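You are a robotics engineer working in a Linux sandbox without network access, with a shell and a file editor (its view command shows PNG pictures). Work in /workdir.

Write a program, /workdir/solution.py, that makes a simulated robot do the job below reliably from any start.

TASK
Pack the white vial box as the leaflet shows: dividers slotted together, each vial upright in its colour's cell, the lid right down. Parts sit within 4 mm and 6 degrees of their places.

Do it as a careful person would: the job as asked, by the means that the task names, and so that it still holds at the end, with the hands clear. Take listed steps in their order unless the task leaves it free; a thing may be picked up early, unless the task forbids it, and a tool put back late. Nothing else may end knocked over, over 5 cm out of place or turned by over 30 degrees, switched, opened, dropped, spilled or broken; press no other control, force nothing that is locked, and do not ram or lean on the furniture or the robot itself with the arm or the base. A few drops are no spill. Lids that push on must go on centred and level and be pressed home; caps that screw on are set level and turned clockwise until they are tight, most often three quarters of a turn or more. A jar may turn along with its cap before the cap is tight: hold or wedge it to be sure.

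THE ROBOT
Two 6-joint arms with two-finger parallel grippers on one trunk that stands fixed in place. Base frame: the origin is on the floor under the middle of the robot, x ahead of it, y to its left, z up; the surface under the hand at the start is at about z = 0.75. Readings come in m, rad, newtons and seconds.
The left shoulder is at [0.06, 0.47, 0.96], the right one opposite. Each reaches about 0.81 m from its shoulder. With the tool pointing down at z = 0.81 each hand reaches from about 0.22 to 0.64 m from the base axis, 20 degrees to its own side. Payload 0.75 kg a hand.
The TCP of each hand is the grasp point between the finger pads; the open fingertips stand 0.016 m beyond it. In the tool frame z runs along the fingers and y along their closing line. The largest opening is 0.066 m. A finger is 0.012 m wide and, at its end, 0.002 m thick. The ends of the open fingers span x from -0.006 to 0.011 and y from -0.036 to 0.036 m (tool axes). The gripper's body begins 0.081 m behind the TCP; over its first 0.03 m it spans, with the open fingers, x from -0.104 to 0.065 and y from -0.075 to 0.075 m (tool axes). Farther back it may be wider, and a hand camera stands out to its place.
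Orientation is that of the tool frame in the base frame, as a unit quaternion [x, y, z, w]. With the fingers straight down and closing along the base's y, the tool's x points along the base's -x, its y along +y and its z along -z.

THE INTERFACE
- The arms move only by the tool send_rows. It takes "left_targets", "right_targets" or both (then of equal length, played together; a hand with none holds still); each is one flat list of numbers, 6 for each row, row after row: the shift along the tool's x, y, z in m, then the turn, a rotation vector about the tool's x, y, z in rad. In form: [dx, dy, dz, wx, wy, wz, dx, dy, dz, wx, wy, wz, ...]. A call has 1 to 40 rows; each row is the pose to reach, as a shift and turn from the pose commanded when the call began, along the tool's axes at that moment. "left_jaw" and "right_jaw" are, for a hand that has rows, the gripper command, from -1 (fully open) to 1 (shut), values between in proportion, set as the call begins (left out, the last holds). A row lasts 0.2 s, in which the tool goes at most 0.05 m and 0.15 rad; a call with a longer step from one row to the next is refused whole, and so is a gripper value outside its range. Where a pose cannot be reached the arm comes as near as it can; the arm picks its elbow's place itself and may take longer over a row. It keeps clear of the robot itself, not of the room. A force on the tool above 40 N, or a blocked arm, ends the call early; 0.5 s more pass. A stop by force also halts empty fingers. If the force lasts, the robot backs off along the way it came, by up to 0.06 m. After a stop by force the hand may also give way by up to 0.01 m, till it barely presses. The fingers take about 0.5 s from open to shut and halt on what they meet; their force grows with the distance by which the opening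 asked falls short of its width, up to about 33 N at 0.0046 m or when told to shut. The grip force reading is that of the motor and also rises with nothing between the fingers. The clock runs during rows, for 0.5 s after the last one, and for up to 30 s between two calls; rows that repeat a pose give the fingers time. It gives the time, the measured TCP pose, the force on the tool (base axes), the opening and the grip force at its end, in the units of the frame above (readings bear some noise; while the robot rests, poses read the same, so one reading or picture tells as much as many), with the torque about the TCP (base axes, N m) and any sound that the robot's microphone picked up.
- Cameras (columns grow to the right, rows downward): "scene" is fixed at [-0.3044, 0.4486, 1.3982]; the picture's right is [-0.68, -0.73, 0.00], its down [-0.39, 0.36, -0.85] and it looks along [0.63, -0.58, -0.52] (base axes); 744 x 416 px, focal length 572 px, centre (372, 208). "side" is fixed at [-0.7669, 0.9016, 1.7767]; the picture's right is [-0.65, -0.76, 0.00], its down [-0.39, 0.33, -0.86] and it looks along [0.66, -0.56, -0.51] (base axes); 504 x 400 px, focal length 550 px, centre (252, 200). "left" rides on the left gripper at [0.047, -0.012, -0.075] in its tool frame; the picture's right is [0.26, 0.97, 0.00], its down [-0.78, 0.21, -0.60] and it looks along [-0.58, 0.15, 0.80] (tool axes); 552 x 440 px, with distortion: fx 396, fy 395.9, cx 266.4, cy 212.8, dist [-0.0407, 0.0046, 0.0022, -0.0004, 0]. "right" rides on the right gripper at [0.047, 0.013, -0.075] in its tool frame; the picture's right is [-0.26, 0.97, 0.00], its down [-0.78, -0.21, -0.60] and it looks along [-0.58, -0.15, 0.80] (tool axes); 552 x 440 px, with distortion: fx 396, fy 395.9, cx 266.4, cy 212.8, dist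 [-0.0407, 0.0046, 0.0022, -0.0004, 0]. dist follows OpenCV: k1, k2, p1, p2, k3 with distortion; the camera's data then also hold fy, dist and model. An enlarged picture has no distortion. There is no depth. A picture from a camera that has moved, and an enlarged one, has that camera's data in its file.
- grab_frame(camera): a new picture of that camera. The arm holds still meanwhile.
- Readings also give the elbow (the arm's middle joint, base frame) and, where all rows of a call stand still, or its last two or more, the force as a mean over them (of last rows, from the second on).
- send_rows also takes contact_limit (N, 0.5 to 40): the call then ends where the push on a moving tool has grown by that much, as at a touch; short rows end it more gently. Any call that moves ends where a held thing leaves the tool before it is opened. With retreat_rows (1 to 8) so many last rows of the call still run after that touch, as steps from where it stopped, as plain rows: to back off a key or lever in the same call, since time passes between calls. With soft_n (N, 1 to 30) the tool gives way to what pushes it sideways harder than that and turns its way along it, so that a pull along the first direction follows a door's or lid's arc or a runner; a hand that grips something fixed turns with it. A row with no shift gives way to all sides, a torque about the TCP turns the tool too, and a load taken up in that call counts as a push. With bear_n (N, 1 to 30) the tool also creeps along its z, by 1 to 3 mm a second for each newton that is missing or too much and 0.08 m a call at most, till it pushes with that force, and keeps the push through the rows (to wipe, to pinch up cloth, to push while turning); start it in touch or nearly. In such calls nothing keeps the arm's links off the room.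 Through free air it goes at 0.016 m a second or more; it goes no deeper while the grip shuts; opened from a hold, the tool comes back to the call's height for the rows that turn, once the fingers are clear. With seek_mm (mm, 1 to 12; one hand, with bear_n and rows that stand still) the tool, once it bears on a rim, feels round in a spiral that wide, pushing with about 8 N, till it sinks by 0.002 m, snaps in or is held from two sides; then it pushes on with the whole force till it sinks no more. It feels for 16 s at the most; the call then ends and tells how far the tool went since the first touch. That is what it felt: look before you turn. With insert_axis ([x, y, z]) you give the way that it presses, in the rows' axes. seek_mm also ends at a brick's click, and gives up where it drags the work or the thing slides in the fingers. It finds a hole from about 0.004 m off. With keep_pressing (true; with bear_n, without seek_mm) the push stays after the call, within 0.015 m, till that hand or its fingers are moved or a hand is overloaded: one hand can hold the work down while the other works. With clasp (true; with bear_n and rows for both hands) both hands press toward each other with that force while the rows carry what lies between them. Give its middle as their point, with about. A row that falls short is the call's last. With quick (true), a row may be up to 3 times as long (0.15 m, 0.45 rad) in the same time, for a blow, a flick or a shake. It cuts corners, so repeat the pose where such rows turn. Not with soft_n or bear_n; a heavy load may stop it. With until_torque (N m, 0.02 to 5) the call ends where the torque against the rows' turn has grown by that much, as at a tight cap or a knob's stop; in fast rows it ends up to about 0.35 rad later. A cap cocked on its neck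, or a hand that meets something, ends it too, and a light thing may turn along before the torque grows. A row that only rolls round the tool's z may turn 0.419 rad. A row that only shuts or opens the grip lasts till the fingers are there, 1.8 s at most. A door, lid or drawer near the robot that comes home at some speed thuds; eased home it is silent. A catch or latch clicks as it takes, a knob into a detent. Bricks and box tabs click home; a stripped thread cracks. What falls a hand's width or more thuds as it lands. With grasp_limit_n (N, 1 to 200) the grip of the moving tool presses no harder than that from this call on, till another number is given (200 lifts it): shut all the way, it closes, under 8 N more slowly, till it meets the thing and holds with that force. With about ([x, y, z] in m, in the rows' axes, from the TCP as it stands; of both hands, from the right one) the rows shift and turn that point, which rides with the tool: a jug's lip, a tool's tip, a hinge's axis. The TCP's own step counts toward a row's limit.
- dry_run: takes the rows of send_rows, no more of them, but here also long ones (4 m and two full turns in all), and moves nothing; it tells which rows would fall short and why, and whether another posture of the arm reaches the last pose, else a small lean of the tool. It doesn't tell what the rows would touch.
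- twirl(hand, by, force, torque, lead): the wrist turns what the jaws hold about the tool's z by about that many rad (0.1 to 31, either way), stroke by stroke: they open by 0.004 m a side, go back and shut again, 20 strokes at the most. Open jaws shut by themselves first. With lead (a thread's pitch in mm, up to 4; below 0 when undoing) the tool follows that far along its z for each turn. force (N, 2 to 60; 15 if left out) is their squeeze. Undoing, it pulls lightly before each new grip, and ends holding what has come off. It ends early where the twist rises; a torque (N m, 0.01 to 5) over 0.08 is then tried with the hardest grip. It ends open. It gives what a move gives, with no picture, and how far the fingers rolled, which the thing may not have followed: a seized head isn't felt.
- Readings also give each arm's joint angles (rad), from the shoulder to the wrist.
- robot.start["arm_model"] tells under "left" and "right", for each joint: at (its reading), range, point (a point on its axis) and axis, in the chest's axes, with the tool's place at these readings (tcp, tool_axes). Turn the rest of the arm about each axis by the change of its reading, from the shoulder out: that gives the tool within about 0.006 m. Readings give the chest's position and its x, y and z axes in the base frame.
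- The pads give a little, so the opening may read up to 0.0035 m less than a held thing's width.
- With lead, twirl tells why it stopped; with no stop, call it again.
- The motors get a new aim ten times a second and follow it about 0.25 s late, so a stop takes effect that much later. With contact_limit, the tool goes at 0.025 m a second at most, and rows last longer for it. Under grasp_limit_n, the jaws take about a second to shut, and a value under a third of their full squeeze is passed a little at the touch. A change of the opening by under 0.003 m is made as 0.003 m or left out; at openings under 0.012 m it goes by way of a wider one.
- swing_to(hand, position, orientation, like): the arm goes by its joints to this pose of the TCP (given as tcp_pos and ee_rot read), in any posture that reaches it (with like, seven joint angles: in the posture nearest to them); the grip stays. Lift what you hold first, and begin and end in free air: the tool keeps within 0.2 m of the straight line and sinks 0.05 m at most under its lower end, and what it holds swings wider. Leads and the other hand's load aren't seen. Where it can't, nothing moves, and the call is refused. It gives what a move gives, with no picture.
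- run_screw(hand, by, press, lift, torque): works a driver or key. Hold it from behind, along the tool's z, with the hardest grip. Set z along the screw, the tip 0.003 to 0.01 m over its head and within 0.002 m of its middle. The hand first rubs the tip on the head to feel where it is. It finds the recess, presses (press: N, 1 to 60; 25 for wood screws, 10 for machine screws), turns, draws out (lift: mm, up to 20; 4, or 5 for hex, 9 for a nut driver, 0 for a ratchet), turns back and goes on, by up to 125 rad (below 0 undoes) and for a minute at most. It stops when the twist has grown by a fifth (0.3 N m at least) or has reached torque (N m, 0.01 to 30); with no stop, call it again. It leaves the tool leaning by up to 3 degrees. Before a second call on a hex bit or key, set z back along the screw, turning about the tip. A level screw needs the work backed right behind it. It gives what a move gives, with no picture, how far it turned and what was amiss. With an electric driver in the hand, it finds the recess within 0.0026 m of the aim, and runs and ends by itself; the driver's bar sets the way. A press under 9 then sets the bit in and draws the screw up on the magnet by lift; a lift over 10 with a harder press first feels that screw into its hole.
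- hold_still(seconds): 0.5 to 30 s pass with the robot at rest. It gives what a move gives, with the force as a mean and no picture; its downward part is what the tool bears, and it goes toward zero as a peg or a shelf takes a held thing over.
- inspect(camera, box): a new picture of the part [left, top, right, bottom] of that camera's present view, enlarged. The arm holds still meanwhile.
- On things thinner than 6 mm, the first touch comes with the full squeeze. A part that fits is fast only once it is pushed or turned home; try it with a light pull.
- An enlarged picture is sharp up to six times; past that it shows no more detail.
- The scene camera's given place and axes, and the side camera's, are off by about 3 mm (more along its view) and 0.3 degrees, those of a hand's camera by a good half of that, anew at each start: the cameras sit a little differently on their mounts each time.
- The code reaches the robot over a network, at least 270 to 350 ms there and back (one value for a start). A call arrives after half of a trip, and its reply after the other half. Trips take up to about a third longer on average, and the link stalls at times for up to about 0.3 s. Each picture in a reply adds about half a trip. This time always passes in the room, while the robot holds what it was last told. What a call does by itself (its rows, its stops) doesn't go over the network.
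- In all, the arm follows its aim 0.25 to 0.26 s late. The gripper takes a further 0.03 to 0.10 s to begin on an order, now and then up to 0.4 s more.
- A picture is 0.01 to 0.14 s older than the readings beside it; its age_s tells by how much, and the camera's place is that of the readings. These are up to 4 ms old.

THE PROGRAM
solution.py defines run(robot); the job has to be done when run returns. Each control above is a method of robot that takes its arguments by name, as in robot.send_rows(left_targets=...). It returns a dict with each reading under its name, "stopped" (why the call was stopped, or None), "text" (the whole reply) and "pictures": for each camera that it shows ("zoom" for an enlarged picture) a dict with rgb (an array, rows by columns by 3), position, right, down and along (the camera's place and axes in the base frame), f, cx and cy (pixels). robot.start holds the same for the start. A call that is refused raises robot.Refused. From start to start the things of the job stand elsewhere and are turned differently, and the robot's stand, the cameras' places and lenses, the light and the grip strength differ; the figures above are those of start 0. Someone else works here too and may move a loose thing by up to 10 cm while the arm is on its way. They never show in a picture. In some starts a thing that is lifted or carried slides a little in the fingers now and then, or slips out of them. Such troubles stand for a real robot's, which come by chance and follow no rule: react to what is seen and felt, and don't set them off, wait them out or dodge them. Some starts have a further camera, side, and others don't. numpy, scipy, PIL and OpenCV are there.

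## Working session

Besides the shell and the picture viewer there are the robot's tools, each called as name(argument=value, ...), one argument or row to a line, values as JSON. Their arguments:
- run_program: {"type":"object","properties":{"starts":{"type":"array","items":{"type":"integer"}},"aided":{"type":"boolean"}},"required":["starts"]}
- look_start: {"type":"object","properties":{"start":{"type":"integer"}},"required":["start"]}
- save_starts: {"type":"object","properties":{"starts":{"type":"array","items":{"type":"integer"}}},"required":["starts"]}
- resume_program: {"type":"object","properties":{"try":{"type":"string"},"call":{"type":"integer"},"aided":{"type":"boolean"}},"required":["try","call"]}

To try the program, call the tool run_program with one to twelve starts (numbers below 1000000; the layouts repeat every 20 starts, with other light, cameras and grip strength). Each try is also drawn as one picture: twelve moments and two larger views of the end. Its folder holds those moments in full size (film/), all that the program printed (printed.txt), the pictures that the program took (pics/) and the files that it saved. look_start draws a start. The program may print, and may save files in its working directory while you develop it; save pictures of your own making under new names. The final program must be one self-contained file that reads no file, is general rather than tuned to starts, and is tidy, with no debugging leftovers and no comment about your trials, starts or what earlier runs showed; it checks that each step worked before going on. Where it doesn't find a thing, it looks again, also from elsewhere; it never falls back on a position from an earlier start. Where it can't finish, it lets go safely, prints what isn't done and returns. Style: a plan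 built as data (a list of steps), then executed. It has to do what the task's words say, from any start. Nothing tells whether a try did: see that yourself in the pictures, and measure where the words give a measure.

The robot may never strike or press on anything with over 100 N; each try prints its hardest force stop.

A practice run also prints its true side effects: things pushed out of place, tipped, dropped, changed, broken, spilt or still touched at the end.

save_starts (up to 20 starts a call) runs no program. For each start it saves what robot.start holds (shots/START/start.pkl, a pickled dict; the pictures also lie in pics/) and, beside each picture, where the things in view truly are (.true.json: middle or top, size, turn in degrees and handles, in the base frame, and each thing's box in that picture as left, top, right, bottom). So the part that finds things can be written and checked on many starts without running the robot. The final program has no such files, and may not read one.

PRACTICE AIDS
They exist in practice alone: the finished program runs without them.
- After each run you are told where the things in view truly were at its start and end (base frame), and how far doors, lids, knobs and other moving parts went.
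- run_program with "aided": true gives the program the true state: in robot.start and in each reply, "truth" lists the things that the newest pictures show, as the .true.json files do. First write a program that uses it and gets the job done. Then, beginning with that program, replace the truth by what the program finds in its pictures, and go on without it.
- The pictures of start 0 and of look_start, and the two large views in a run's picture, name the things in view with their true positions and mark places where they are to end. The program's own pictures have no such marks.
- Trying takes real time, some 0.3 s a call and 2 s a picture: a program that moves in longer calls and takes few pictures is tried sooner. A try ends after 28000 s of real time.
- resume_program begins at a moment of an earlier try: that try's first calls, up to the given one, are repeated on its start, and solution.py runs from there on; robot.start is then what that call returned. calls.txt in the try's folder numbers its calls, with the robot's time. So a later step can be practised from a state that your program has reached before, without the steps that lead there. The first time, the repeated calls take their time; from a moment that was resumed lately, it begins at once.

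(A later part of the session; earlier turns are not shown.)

```bash
cd /workdir && cmp solution.py v/solution_clean_2105.py && wc -l solution.py && ls runs | tail -15 && ls runs/043_start1003 && ls runs/043_start1003/pics | tail -12
```

```text
1953 solution.py
042_start89
042_start93
042_start95
043_start1003
043_start10216
043_start11237
043_start12259
043_start2044
043_start3065
043_start4086
043_start5107
043_start6130
043_start7151
043_start8172
043_start9194
calls.txt
film
film.png
pics
printed.txt
solution.py
705_zoom.json
705_zoom.png
707_zoom.json
707_zoom.png
710_zoom.json
710_zoom.png
713_zoom.json
713_zoom.png
728_zoom.json
728_zoom.png
753_zoom.json
753_zoom.png
```

```bash
cd /workdir && cat src/60_handling.py
```

```text
# ---------------------------------------------------------------- taking things and putting them down

NO_TURN, HALF_TURNS, DIAGONALS, ANY_TURNS = ([turn(z=yaw * DEG) for yaw in yaws]
                                             for yaws in ((0,), (0, 180), range(45, 360, 90), range(0, 360, 20)))
TIPS, PADS = np.array([(Hand.PAD, 0, Hand.TIP), (Hand.PAD, 0, 10)]) * MM
HELD_FLAT, HELD_ROUND = spread((1, 0.25), 1, (0.5, 3), 0.4), spread((1.5, 0.6), 1.5, (0.7, 3), 0)


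def pinch(x, z, tilt=0):
    """The tool's pose on a thing with the fingertips at x and z (mm), leaning about the closing line (degrees)."""
    return shift(x * MM, 0, z * MM) @ turn(y=tilt * DEG) @ DOWN @ shift(*-TIPS)


@dataclasses.dataclass
class Grip:
    """How a kind of thing is held. Lengths are in mm."""

    tools: list          # the tool's poses on it, the best one first
    turns: list          # turns about its axis that leave it the same
    depth: float         # how far the fingers reach down its sides
    width: float
    opening: float
    within: float        # how well the open fingers have to be centred
    force: float
    play: np.ndarray     # how far it may shift and turn between the pads


TILTS = (0, 12, -12, 24, -24)
GRIPS = {LONG: Grip([pinch(-40.5, 39)], HALF_TURNS, 11, 2.1, 14, 1.5, 200, HELD_FLAT),
         SHORT: Grip([pinch(-13.5, 39)], HALF_TURNS, 11, 2.1, 14, 1.5, 200, HELD_FLAT),
         VIAL: Grip([pinch(0, 68.5, tilt) for tilt in TILTS], ANY_TURNS, 9.5, 20.5, 36, 1.2, 200, HELD_ROUND),
         LYING: Grip([shift(x * MM) @ way @ pinch(0, 5, tilt) for tilt in TILTS for x in (0, 14, -14, -30, 35)
                      for way in HALF_TURNS], NO_TURN, 17, 21.8, 32, 1.5, 200, HELD_FLAT),
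         LID: Grip([pinch(0, 35, tilt) for tilt in TILTS], HALF_TURNS, 16, 61.8, 66, 0.7, 15, HELD_FLAT),
         BOX: Grip([way @ pinch(x, 41, tilt) for tilt in TILTS for x in (0, 30, -30) for way in HALF_TURNS], NO_TURN,
                   15, 56.2, 66, 1.5, 10, HELD_FLAT)}
ASLANT = turn(z=np.pi) @ pinch(-3, 7.5, -45)    # on a lying vial, from its cap's end


def overhead(place):
    """The pose straight above a thing's place at which it passes over the others."""
    return shift(z=OVERHEAD - place[2, 3]) @ place


def holds(arm, body):
    return -4 < arm.gap / MM - GRIPS[body.shape].width < 2.5


class Handler(Bench):

    # looking closely

    def picture(self, arm, bodies):
        """A picture of what the hand leaves free of the bodies."""
        eye = (arm.place @ arm.mount)[:3, 3]
        points = np.concatenate([body.outline(eye) for body in bodies])
        return arm.look(points[~hidden(points, eye, arm.hand, 2 * MM)], 20)

    def fit_load(self, view):
        """Finds how the load sits in the fingers; where it has slid far, by a wider search."""
        for body in self.on(view.arm.hand):
            doubt = pivoted(GRIPS[body.shape].play, apply(inv(body.place), PADS))
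            guesses = [Body(body.shape, body.place, body.parent) for _ in range(2)]
            for guess, width in zip(guesses, (1, 2.5)):
                fit([view], {guess: doubt * width}, tries=100)
            body.place = guesses[int(evidence(guesses[1]) > evidence(guesses[0]) + 0.05)].place

    def observe(self, arm, body, doubts, seen=()):
        """Fits a thing and the hand's load to a close picture; if need be, to a wide one and a close one again."""
        before = {other: other.place for other in doubts}
        for close in (True, False, True):
            view = self.picture(arm, [body, *self.on(arm.hand)]) if close else arm.look()
            self.fit_load(view)
            fit([view], {other: doubt * (1 if close or other.parent else 2.5) for other, doubt in doubts.items()},
                seen, self.around(body))
            if close and evidence(body) > 0.33 and (body.shape not in (BOX, LID) or weakest(body) > 0.3):
                return
            while before:
                other, other.place = before.popitem()
        self.miss(body)

    def sight_box(self, arm):
        self.box.place = levelled(self.box.place)
        doubts = {card: spread(0.3, 0.4, 0.5, 2 if card.shape is SHORT else 0.2)
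                  for card in self.dividers if card.parent is self.box}
        self.observe(arm, self.box, {self.box: spread(2.5, 1, 0.3, 2), **doubts})

    def sight_vial(self, arm, vial):
        view = arm.look(vial.corners(), 45)
        top = apply(vial.world(), UP * VIAL.HEIGHT * MM)
        found = [point for colour, point in caps(view, top[2])
                 if colour == vial.colour and np.linalg.norm(point - top) < 15 * MM]
        if not found:
            self.miss(vial)
        vial.place = vial.place @ shift(*(found[0] - top) @ vial.world()[:3, :3])
        fit([view], {vial: spread(1.5, 1, 0.7)}, hiding=self.around(vial))

    def sight(self, arm, body):
        """Finds the exact place of a thing under the hand."""
        if body is self.box:
            self.sight_box(arm)
        elif body.shape is VIAL:
            self.sight_vial(arm, body)
        elif body.parent is self.holder:
            self.holder.place = levelled(self.holder.place)
            doubts = {self.holder: spread(3, 1, 0.3, 1.5), body: spread((2, 0.3), 0.2, (1, 0.2), 0.4)}
            self.observe(arm, body, doubts, self.on(self.holder))
        else:
            self.observe(arm, body, {body: LYING_DOUBT if body.shape is LYING else spread(3, 2, 2, 2)})

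    def in_sight(self, arm, goal, body):
        """How many stretches of edge along its x and along its y the box, or a thing in it, would show from a pose."""
        eye, hand = (goal @ arm.mount)[:3, 3], Body(arm.hand.shape if self.load(arm) else hand_shape(arm.OPEN), goal)
        points, along, _ = body.shape.outline(apply(inv(body.world()), eye))
        points, loads = apply(body.world(), points), [Body(load.shape, load.place, hand) for load in self.on(arm.hand)]
        free = (np.abs(arm.pixels(points, goal) - arm.size / 2) < arm.size / 2 - 8).all(1)
        for other in (hand, *loads, *self.on(self.box), self.box):
            free[free] = ~hidden(points[free], eye, other, -0.1 * MM if other is body else 1.5 * MM)
        return (np.abs(along[free, :2]) > 1e-4).sum(0)

    def blindness(self, arm, goal):
        """The cost, like an effort, of how little the camera would see of the box from a pose."""
        return 15 / (self.in_sight(arm, goal, self.box).min() + 5)

    # choosing how

    def easiest(self, arm, body, place=None, turns=None, tools=None):
        """The least effort with which an arm holds a thing at a place and above it; the turn and tool pose for that."""
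        grip, place = GRIPS[body.shape], body.world() if place is None else place
        turns, tools = turns or grip.turns, tools or ([inv(body.place)] if body.parent is arm.hand else grip.tools)
        hand = hand_shape(grip.opening * MM)
        others = [other for other in self.things() if body not in chain(other) and not self.carrier(other)]
        blocks = [(other.shape, inv(other.world())) for other in others if other.shape in (STAND, LID)]
        edges = np.concatenate([other.outline() for other in others])
        edges = edges[np.linalg.norm(edges - place[:3, 3], axis=1) < 0.25]
        best = np.inf, turns[0], tools[0]
        for tool in tools:
            aside = np.linalg.norm(apply(tool, TIPS)[:2] - apply(tools[0], TIPS)[:2])
            cost = 1.8 * np.sqrt(lean(inv(tools[0]) @ tool)) + 5 * aside
            for way in turns if cost < best[0] else ():
                goal = place @ way @ tool
                room = min([hand.distance(apply(inv(goal), edges))]
                           + [shape.distance(apply(back @ goal, hand.vertices)) for shape, back in blocks]) / MM
                cramp = (TRUNK - apply(goal, hand.vertices)[:, ::2]).min(1).max() / MM
                effort = cost + 0.12 * (max(6 - room, 0) + max(cramp, 0)) + 0.5 * max(1.5 - room, 0)
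                if room > -2.5 and effort < best[0]:
                    effort += arm.effort(overhead(place @ way) @ tool, goal)
                    best = min(best, (effort, way, tool), key=lambda option: option[0])
        return best

    def work_area(self):
        """The least and greatest x between the trunk or the bench's front edge and the clutter at its back."""
        return max(0.205, self.stand.place[0, 3] - 0.195), self.stand.place[0, 3] + 0.1

    def free_points(self, least):
        """The points of the table that have that much room about them, and how much each has."""
        points, (near, far) = grid_points(shift(0.34, 0, TABLE), 12 * MM, 85).reshape(-1, 3), self.work_area()
        points = points[(points[:, 0] > near + least / 2) & (points[:, 0] < far - least / 2)]
        room = np.min([clearance(points, body) for body in self.on(None)], axis=0)
        return points[room > least], room[room > least]

    def has_room(self, shape, place):
        """Whether a thing at a place would lie within the work area and clear of the others."""
        points = apply(place, shape.outline()[0])
        return (points[:, 0].min() > self.work_area()[0]
                and all(clearance(points, body).min() > 10 * MM for body in self.on(None)))

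    # moving things

    def descend(self, arm, goals, point):
        """Glides through the goals; tells how far it stays above the last, or above one where it is held up."""
        for goal in goals:
            short = -arm.glide(goal, point)[2]
            if short > 3.5 * MM and not arm.held_up(goal, point):
                short = -arm.glide(goal, point)[2]
            if short > 3.5 * MM:
                break
        return short + goal[2, 3] - goals[-1][2, 3]

    def hover(self, arm, body, tools=None):
        """Brings the open hand over a thing and looks at it; tells the tool's pose for taking it."""
        effort, way, tool = self.easiest(arm, body, tools=tools)
        if effort == np.inf:
            self.miss(body, f"is out of the {arm.side} hand's reach")
        body.place = body.place @ way
        goal = body.world() @ tool
        self.travel(arm, goal @ shift(z=(OVERHEAD - apply(goal, TIPS)[2]) / goal[2, 2]), arm.OPEN)
        self.sight(arm, body)
        return tool

    def grasp(self, arm, body, tools=None):
        grip, tool = GRIPS[body.shape], self.hover(arm, body, tools)
        above, halfway, goal = (body.world() @ shift(z=height * MM) @ tool
                                for height in (grip.depth + 3, grip.depth / 2, 0))
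        arm.settle(above, TIPS, grip.within * MM, gap=grip.opening * MM)
        if self.descend(arm, [halfway, goal], TIPS) > 3.5 * MM:
            raise Trouble(f"the fingers came down on {body} or on something beside it")
        arm.grip(0, grip.force)
        if not holds(arm, body):
            raise Trouble(f"the fingers missed {body}")
        offset = to_step(inv(body.world()) @ arm.place @ inv(tool)) * (1, 0, 1, 0, 1, 0)
        body.home = body.parent, body.place
        body.parent, body.place = arm.hand, inv(from_step(offset) @ tool)
        if body.home[0] is self.holder:
            self.holder.place = body.world() @ inv(body.home[1])

    def pick(self, arm, body, tools=None):
        self.grasp(arm, body, tools)
        arm.move(shift(z=25 * MM) @ arm.place, pace=0.006)
        self.rise(arm)
        self.check_hold(arm)

    def check_hold(self, arm):
        if not holds(arm, self.load(arm)):
            raise Trouble(f"{self.load(arm)} has slipped out of the fingers")

    def bring(self, arm, seat, turns, offsets):
        """Carries the load over its seat in the box and looks at both; tells that seat, turned the easiest way."""
        body, options = self.load(arm), []
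        for way in turns:
            effort = self.easiest(arm, body, self.box.place @ seat, [way])[0]
            for offset in offsets if effort < np.inf else ():
                goal = offset @ overhead(self.box.place @ seat @ way) @ inv(body.place)
                if arm.effort(goal) < effort + 1:
                    options.append((effort + self.blindness(arm, goal), way, goal))
        if not options:
            raise Trouble("the box is out of reach")
        _, way, goal = min(options, key=lambda option: option[0])
        self.travel(arm, goal)
        self.check_hold(arm)
        self.sight_box(arm)
        return seat @ way

    def put(self, arm, place, parent=None):
        """Carries the load to a place outside the box, lowers it until it stands and lets go."""
        body = self.load(arm)
        self.travel(arm, overhead(place) @ inv(body.place))
        self.check_hold(arm)
        self.fit_load(self.picture(arm, [body]))
        for aside in (0, 0.7, -0.7, 1.4, -1.4) if parent else (0,):
            goal, foot = place @ shift(y=aside * MM) @ inv(body.place), body.place[:3, 3]
            arm.settle(shift(z=17 * MM) @ goal, foot, (0.6 if parent else 2.5) * MM)
            if self.descend(arm, [shift(z=height * MM) @ goal for height in (9, 3, -1)], foot) < 5 * MM:
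                self.release(arm, parent)
                body.place = body.home[1] if parent else levelled(body.place, place[2, 3])
                return
        raise Trouble(f"{body} came down on something")

    def release(self, arm, parent=None):
        body = self.load(arm)
        self.check_hold(arm)
        body.attach(parent)
        arm.grip(min((GRIPS[body.shape].width + 11) * MM, arm.OPEN))
        arm.move(shift(z=(GRIPS[body.shape].depth + 12) * MM) @ arm.place, pace=0.006)
        self.rise(arm)

    def put_aside(self, arm):
        """Frees a hand: a divider goes back between its rails, anything else on the table."""
        body = self.load(arm)
        if body in self.dividers:
            self.put(arm, self.holder.place @ body.home[1], self.holder)
        elif body:
            self.put_within_reach(arm)

    def put_within_reach(self, arm):
        """Stands the load on the bare table, where the right hand can take it from above."""
        body = self.load(arm)
        points, room = self.free_points(body.shape.span[1, 1] + 13 * MM)
        own, right = (np.linalg.norm((points - one.shoulder)[:, :2], axis=1) for one in (arm, self.right))
        cost = (np.maximum(0.05 - room, 0) + np.maximum(own - 0.52, 0) + 2 * np.maximum(right - 0.52, 0)
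                + 0.05 * np.linalg.norm(points - (0.28, -0.05, TABLE), axis=1)
                + 0.04 * arm.whim * arm.dice.random(len(points)))

        def spots():
            for k in np.argsort(cost)[:150]:
                if turns := [way for way in ANY_TURNS if self.has_room(body.shape, shift(*points[k]) @ way)]:
                    effort, way, _ = self.easiest(arm, body, shift(*points[k]), turns)
                    yield -effort - 20 * (cost[k] - cost.min()), shift(*points[k]) @ way
        spot = best_of(spots(), -np.inf, -1.2)
        if spot is None:
            raise Trouble(f"there is no free place for {body}")
        self.put(arm, spot)

    def free_hands(self):
        """Brings the hands up, and notes what they have lost."""
        for arm in self.arms:
            body = self.load(arm)
            if body and not holds(arm, body):
                body.parent, body.place = body.home if body in self.dividers else (None, levelled(body.world()))
                self.astray.append(body)
            if not self.load(arm) and arm.gap < arm.OPEN - 3 * MM:
                arm.grip(min(arm.gap + 8 * MM, arm.OPEN))
            self.rise(arm)
```

View /workdir/runs/043_start1003/film.png

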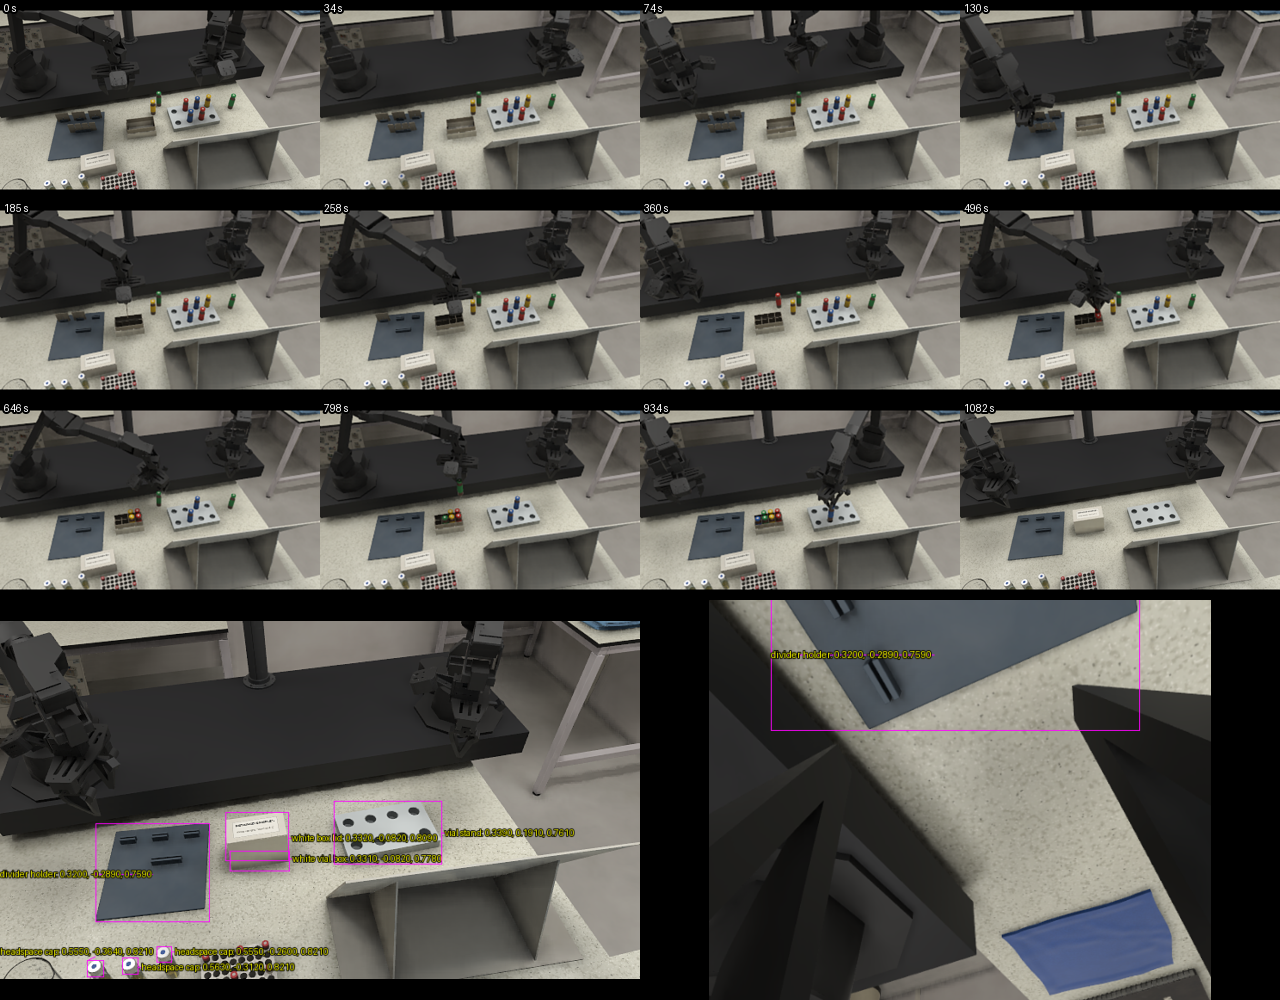

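```bash
cd /workdir && cat src/65_steps.py src/70_plan.py
```

```text
# ---------------------------------------------------------------- the steps of the job

PITCH = 27 * MM        # between the box's cells
CELLS = np.array([((column - 1.5) * PITCH, row * PITCH, BOX.FLOOR * MM) for column in range(4) for row in (0.5, -0.5)])
EASY_REACH = 0.535     # from the shoulder; within it the hand can be steered finely at any height over the box
FINGER_ROOM = np.array(list(itertools.product((-30, 0, 30), (-60, -35, 35, 60), [0]))) * MM    # beside a lying vial
GRAZING = 5 * MM       # how high the box is lifted to shift it along the table


class Packer(Handler):

    def recover(self):
        self.free_hands()
        self.find_astray()
        if self.vials:
            self.draw_box_near()
            covered = not self.carrier(self.lid) and clearance(self.lid.middle(), self.box) < 10 * MM
            if all(card.parent is self.box for card in self.dividers) and not covered:
                self.square_dividers()

    # the box

    def awkwardness(self, way=0):
        """How badly the box stands after a shift: beyond the right arm's easy reach, or close beside a lying vial."""
        stretch = np.linalg.norm((apply(self.box.world(), CELLS) + way - self.right.shoulder)[:, :2], axis=1).max()
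        crowded = any(clearance(apply(vial.place, FINGER_ROOM) - way, self.box).min() == 0
                      for vial in self.on(None) if vial.shape is LYING)
        return 10 * max(stretch - EASY_REACH + 12 * MM, 0) + 0.4 * crowded

    def way_for_box(self):
        """The best shift for the box, and how high it has to be lifted for it."""
        def free(way, lift):
            path = rim + way * (np.linspace(0, 1, 12)[:, None, None] if lift == GRAZING else 1)
            return (way[0] >= min(self.work_area()[0] + 0.01 - rim[:, 0].min(), 0)
                    and all(clearance(path, body).min() >= room for body, room in zip(others, least))
                    and (not arm or not way.any() or arm.effort(shift(*way + lift * UP) @ arm.place) < np.inf))

        rim, arm = self.box.outline()[::4], self.carrier(self.box)
        others = [body for body in self.on(None) if body is not self.box]
        least = [min(clearance(rim, body).min() - 2 * MM, 18 * MM) for body in others]
        ways = [np.array([x, y, 0]) / 100 for x in range(-22, 9) for y in range(-22, 9)]
        costs = [np.linalg.norm(way) + self.awkwardness(way) for way in ways]
        options = [(cost + lift, way, lift) for cost, way in zip(costs, ways) for lift in (GRAZING, OVERHEAD - TABLE)]
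        return next((way, lift) for _, way, lift in sorted(options, key=lambda option: option[0]) if free(way, lift))

    def draw_box_near(self):
        """Moves the box to where the right hand works well; the left one begins if the right cannot take it."""
        box = self.box
        for _ in self.arms:
            arm = self.carrier(box)
            if arm is None:
                if self.awkwardness() < 0.12 or np.linalg.norm(self.way_for_box()[0]) < 12 * MM:
                    return
                arm = self.right if self.easiest(self.right, box)[0] < np.inf else self.left
                self.put_aside(arm)
                self.grasp(arm, box)
            (way, lift), start = self.way_for_box(), levelled(box.world()) @ inv(box.place)
            arm.move(*(shift(*step) @ start for step in (lift * UP, way + lift * UP, way + GRAZING * UP)), pace=0.008)
            arm.move(shift(*way - 2 * MM * UP) @ start, pace=0.002)
            self.release(arm)
            self.sight_box(arm)

    def occupant(self, shape, seat):
        return next((body for body in self.on(self.box) if body.shape is shape
                     and np.linalg.norm((body.place - seat)[:2, 3]) < 8 * MM), None)

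    def over(self, body):
        """A pose from which the right hand's camera sees the box and a thing in it."""
        goals = [shift(*body.middle()[:2], OVERHEAD + 0.04) @ way @ DOWN @ shift(0.01) for way in ANY_TURNS]
        return min(goals, key=lambda goal: self.right.effort(goal) + self.blindness(self.right, goal))

    def check_seat(self, body, seat):
        """A thing that is not in its seat counts as loose again."""
        if np.linalg.norm((body.place - seat)[:3, 3]) > 3.5 * MM or lean(body.place) > 5 * DEG:
            body.attach(None)
            raise Trouble(f"{body} is not right in its place")
        body.place = seat @ turn(z=heading(inv(seat) @ body.place))

    # the dividers

    def set_divider(self, shape, seat):
        arm, card = self.right, self.occupant(shape, seat)
        if card is None:
            if not self.load(arm):
                cards = [card for card in self.dividers if card.shape is shape and card.parent is not self.box]
                self.pick(arm, min(cards, key=lambda card: (card.parent is self.holder, self.easiest(arm, card)[0])))
            card, turned = self.load(arm), self.bring(arm, seat, HALF_TURNS, NO_TURN)
            self.enter(arm, card, turned)
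            self.release(arm, self.box)
            card.place = turned
        self.travel(arm, self.over(card), arm.OPEN)
        self.observe(arm, card, {self.box: spread(2.5, 1, 0.3, 2), card: spread(0.7, 2, 1.5, 1.5)}, self.on(self.box))
        self.check_seat(card, seat)

    def enter(self, arm, card, seat):
        """Dips one corner into the box, slides it to the wall, levels the card and lowers it."""
        half, held, frame = card.shape.half, inv(card.place), self.box.place @ seat
        inward = frame[:3, 0] @ unit((arm.shoulder - frame[:3, 3]) * (1, 1, 0))
        end, slope, rim = np.copysign(1, inward), 0.5 - 0.15 * abs(inward), (BOX.TOP - BOX.FLOOR) * MM
        corner, foot = apply(card.place, (end * half, 0, 0)), card.place[:3, 3]

        def dipped(depth):
            return (frame @ shift(end * (half - 1.8 * MM + slope * depth), 0, rim - depth)
                    @ turn(y=end * 4 * MM / half) @ shift(-end * half) @ held)

        arm.settle(dipped(-3 * MM), corner, 1 * MM, end * frame[:3, 0])
        if self.descend(arm, [dipped(11 * MM)], corner) > 3.5 * MM:
            raise Trouble("the divider came down on the rim")
        pushed = apply(inv(frame), card.world()[:3, 3])[0]
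        self.box.place = shift(*frame[:3, 0] * pushed) @ self.box.place
        arm.move(self.box.place @ seat @ shift(z=42 * MM) @ held, pace=0.003)
        fit([self.picture(arm, [self.box])], {self.box: spread(2, 0.3, 0.1, 2)}, self.on(self.box), [card])
        if evidence(self.box) < 0.25:
            self.miss(self.box)
        stages = [self.box.place @ seat @ shift(z=height * MM) @ held for height in (33, 27, 19, 10, 1)]
        arm.move(stages[0], pace=0.003)
        short = self.descend(arm, stages[1:], foot)
        if short > 2.5 * MM:
            raise Trouble(f"the divider sticks {short / MM:.0f} mm above its place")

    def look_inside(self, arm, cards):
        """A picture down into the box along the short dividers, to which the box and its vials are fitted."""
        def cost(goal):
            effort = arm.effort(goal)
            return effort + sum(50 / (self.in_sight(arm, goal, card)[0] + 3) for card in cards if effort < np.inf)

        box, inside = self.box, self.on(self.box)
        from_camera = DOWN @ shift(*-arm.mount[:3, 3])
        goals = [shift(*apply(box.place, (0, y * MM, 0.22))) @ way @ turn(y=pitch * DEG) @ from_camera
                 for y in range(-90, 91, 30) for way in ANY_TURNS for pitch in (0, 20)]
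        self.travel(arm, min(goals, key=cost), arm.OPEN)
        view, box.place = arm.look(box.corners()), levelled(box.place)
        fit([view], {box: spread(2, 0.3, 0.1, 2)}, hiding=inside)
        if evidence(box) < 0.3:
            self.miss(box)
        for vial in (body for body in inside if body.shape is VIAL):
            fit([view], {vial: spread(1.3, 0.5, 0.5)}, hiding=[box, *inside], tries=16)
        return view

    def swing(self, view, card):
        """Fits a short divider by its top edge, and tells how far it has turned in its slot."""
        square = shift(round(card.place[0, 3] / PITCH) * PITCH, 0, BOX.FLOOR * MM) @ turn(z=np.pi / 2)
        guesses = [Body(CREST, square @ turn(z=yaw * DEG), self.box) for yaw in range(-12, 13, 4)]
        for guess in guesses:
            fit([view], {guess: spread((0, 1), yaw=2)}, hiding={self.box, *self.on(self.box)} - {card}, tries=16)
        best = max(guesses, key=lambda guess: guess.hits.sum())
        if evidence(best) < 0.15:
            raise Trouble("a short divider does not show in its place")
        card.place = best.place
        return heading(inv(square) @ card.place)

    def square_dividers(self):
        """Turns back the short dividers that have swung, each by a vial that it has pushed aside or else by itself."""
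        arm, cards = self.right, [card for card in self.dividers if card.shape is SHORT]
        self.put_aside(arm)
        for _ in range(5):
            view = self.look_inside(arm, cards)
            swing, card = max(((self.swing(view, card), card) for card in cards), key=lambda item: abs(item[0]))
            if abs(swing) < 4 * DEG:
                return
            corners = [np.array([-np.sign(swing), 1, 0]) * side for side in (1, -1)]
            pushed = [(self.occupant(VIAL, shift(*corner * PITCH / 2) @ card.place), corner) for corner in corners]
            body, corner = next(((vial, corner) for vial, corner in pushed if vial), (card, 0))
            self.grasp(arm, body)
            yaw = heading(inv(self.box.place) @ body.world()) - swing * (body is card)
            place = shift(*card.place[:3, 3] + np.array([12.7, 13.5, 0]) * MM * corner) @ turn(z=yaw)
            goal = self.box.place @ shift(z=1 * MM) @ place @ inv(body.place)
            arm.move(goal, pace=0.002)
            self.release(arm, self.box)
        raise Trouble("a short divider stays askew")

    # the vials

    def pack_vial(self, colour, seat):
        arm, vial = self.right, self.occupant(VIAL, seat)
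        if vial is None:
            vial = self.fetch_vial(colour)
            offsets = [shift(x * MM, y * MM) for x, y in ((0, 0), (15, 15), (15, -15), (-15, 15), (-15, -15))]
            turned = self.bring(arm, seat, DIAGONALS, offsets)
            goal, foot = self.box.place @ turned @ inv(vial.place), vial.place[:3, 3]
            arm.settle(shift(z=80 * MM) @ goal, foot)
            short = self.descend(arm, [shift(z=height * MM) @ goal for height in (68, 57, 44, 30, 15, 2)], foot)
            if short > 3.5 * MM:
                raise Trouble(f"the vial sticks {short / MM:.0f} mm above its place")
            self.release(arm, self.box)
            vial.place = turned
        self.travel(arm, self.over(vial), arm.OPEN)
        self.sight_box(arm)
        self.sight_vial(arm, vial)
        self.check_seat(vial, seat)

    def fetch_vial(self, colour):
        """Gets a vial upright into the right hand, if need be by way of the table and the left hand."""
        for relays in range(5):
            vial = self.load(self.right) or self.load(self.left) or self.take_vial(colour, 0.9 + 2 * relays)
            arm = self.carrier(vial)
            if vial.shape is LYING:
                self.turn_upright(arm, vial)
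            if arm is self.right and lean(vial.place @ DOWN) < 9 * DEG:
                return vial
            self.put_within_reach(arm)
        raise Trouble(f"the right hand cannot get an upright hold on a {colour} vial")

    def take_vial(self, colour, detour):
        """Picks up the easiest loose vial, first one astray in the box; the left hand's way counts as a detour."""
        def cost(arm, vial):
            in_box = clearance(vial.middle(), self.box) == 0
            return self.easiest(arm, vial)[0] + detour * (arm is self.left) - 20 * in_box

        options = [(arm, vial) for arm in self.arms for vial in self.on(None) if vial.colour == colour]
        if not options:
            raise Trouble(f"there is no {colour} vial left")
        arm, vial = min(options, key=lambda option: cost(*option))
        self.pick(arm, vial)
        return vial

    def turn_upright(self, arm, vial):
        """Lays a lying vial down with its cap toward the shoulder and takes it aslant, so that a roll stands it up."""
        def spots():
            points = self.free_points(0.03)[0][::2]
            for point in points[np.argsort(np.linalg.norm(points - vial.middle(), axis=1))]:
                facing = shift(*point) @ turn(z=np.arctan2(*(arm.shoulder - point)[1::-1]))
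                for spot in (facing @ turn(z=yaw * DEG) for yaw in (15, -15, 35, -35)):
                    if self.has_room(LYING, spot):
                        yield -sum(self.easiest(arm, vial, spot, tools=tools)[0] for tools in (None, [ASLANT])), spot

        if lean(vial.place @ DOWN) < 35 * DEG:
            spot = best_of(spots(), -np.inf, -0.9)
            if spot is None:
                raise Trouble("there is no room to stand the vial up")
            self.put(arm, spot)
            self.pick(arm, vial, [ASLANT])
        vial.shape, vial.place = VIAL, vial.place @ LYING.foot
        arm.move(shift(z=0.06) @ arm.place)

    # the lid

    def close_box(self, seat):
        arm = self.right
        if not self.occupant(LID, seat):
            self.fetch_lid(arm, seat)
            offsets = [shift(*way[:2, 0] * aside * MM, up * MM)
                       for way in ANY_TURNS for aside in (80, 105, 130) for up in (0, 45)]
            turned = self.bring(arm, seat, HALF_TURNS, offsets)
            goal, foot = self.box.place @ turned @ inv(self.lid.place), self.lid.place[:3, 3]
            arm.move(shift(z=75 * MM) @ goal)
            arm.settle(shift(z=50 * MM) @ goal, foot)
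            short = self.descend(arm, [shift(z=height * MM) @ goal for height in (38, 27, 15, 7, 1)], foot)
            if short > 17 * MM:
                raise Trouble(f"the lid sticks {short / MM:.0f} mm above its place")
            self.release(arm, self.box)
        self.press_lid(arm, seat)
        for view in self.circle(arm, self.box, 3, []):
            fit([view], {self.box: spread(2.5, 1, 0.3, 2), self.lid: spread(0.7, 3, 1.5, 0.7)})
            if evidence(self.lid) > 0.4:
                return self.check_seat(self.lid, seat)
        self.miss(self.lid)

    def fetch_lid(self, arm, seat):
        """Gets the lid into the hand; if that can only take it leaning, by way of a nearer place."""
        for _ in range(2):
            if not self.load(arm):
                self.pick(arm, self.lid)
            effort = self.easiest(arm, self.lid, self.box.place @ seat)[0]
            if lean(self.lid.place @ DOWN) < 18 * DEG and effort < np.inf:
                return
            self.put_within_reach(arm)
        raise Trouble("the lid cannot be brought to the box")

    def press_lid(self, arm, seat):
        """Presses the middle of the lid with the shut fingers, and feels how high it stays."""
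        turned = seat @ turn(z=heading(inv(seat) @ self.lid.place))
        goal = self.box.place @ turned @ self.easiest(arm, self.lid, tools=[pinch(0, LID.TOP)])[1] @ pinch(0, LID.TOP)
        high = max(self.lid.place[2, 3] - seat[2, 3], 0)
        self.travel(arm, shift(z=high + 30 * MM) @ goal, 0)
        arm.move(shift(z=high + 8 * MM) @ goal, pace=0.006)
        stages = [shift(z=height) @ goal for height in np.arange(-8 * MM, high + 3 * MM, 7 * MM)[::-1]]
        self.lid.place = shift(z=max(self.descend(arm, stages, TIPS) - 8 * MM, 0)) @ turned
        arm.move(shift(z=20 * MM) @ arm.place, pace=0.01)

    def clear_away(self):
        """Puts down what the hands hold, and takes them out of the way."""
        for arm in self.arms:
            self.put_aside(arm)
            self.withdraw(arm)


# ---------------------------------------------------------------- the plan

ATTEMPTS = 8


def make_plan():
    """Each step is a name, the packer's method for it and that method's arguments."""
    plan = [(f"find the {name}", Packer.search, (find,)) for name, find in (
        ("box", Packer.calibrate_right), ("vial stand", Packer.calibrate_left), ("dividers", Packer.find_holder),
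        ("lid", Packer.find_lid), ("vials", Packer.find_vials))]
    plan += [("draw the box near", Packer.draw_box_near, ()),
             ("long divider", Packer.set_divider, (LONG, shift(z=BOX.FLOOR * MM)))]
    plan += [(f"short divider {k + 1}", Packer.set_divider, (SHORT, shift(x, 0, BOX.FLOOR * MM) @ turn(z=np.pi / 2)))
             for k, x in enumerate((0, -PITCH, PITCH))]
    plan += [(f"{colour} vial {k + 1}", Packer.pack_vial, (colour, shift(*CELLS[2 * column + k])))
             for column, colour in enumerate(HUES) for k in range(2)]
    return plan + [("dividers square", Packer.square_dividers, ()),
                   ("lid", Packer.close_box, (shift(z=BOX.SHOULDER * MM),)), ("hands clear", Packer.clear_away, ())]


def carry_out(packer, name, action, arguments):
    """Tries a step until it has worked, putting things in order after each failure."""
    for attempt in range(ATTEMPTS):
        for arm in packer.arms:
            arm.whim = 0.3 * max(attempt - 1, 0)
        try:
            if attempt:
                packer.recover()
            action(packer, *arguments)
            return True
        except Trouble as trouble:
            print(f"{name}: {trouble}")
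    return False


def run(robot):
    packer, plan = Packer(robot), make_plan()
    for done, step in enumerate(plan):
        if not carry_out(packer, *step):
            packer.astray.clear()
            carry_out(packer, *plan[-1])
            print("Not done:", ", ".join(name for name, _, _ in plan[done:]))
            return
    print("The box is packed.")
```

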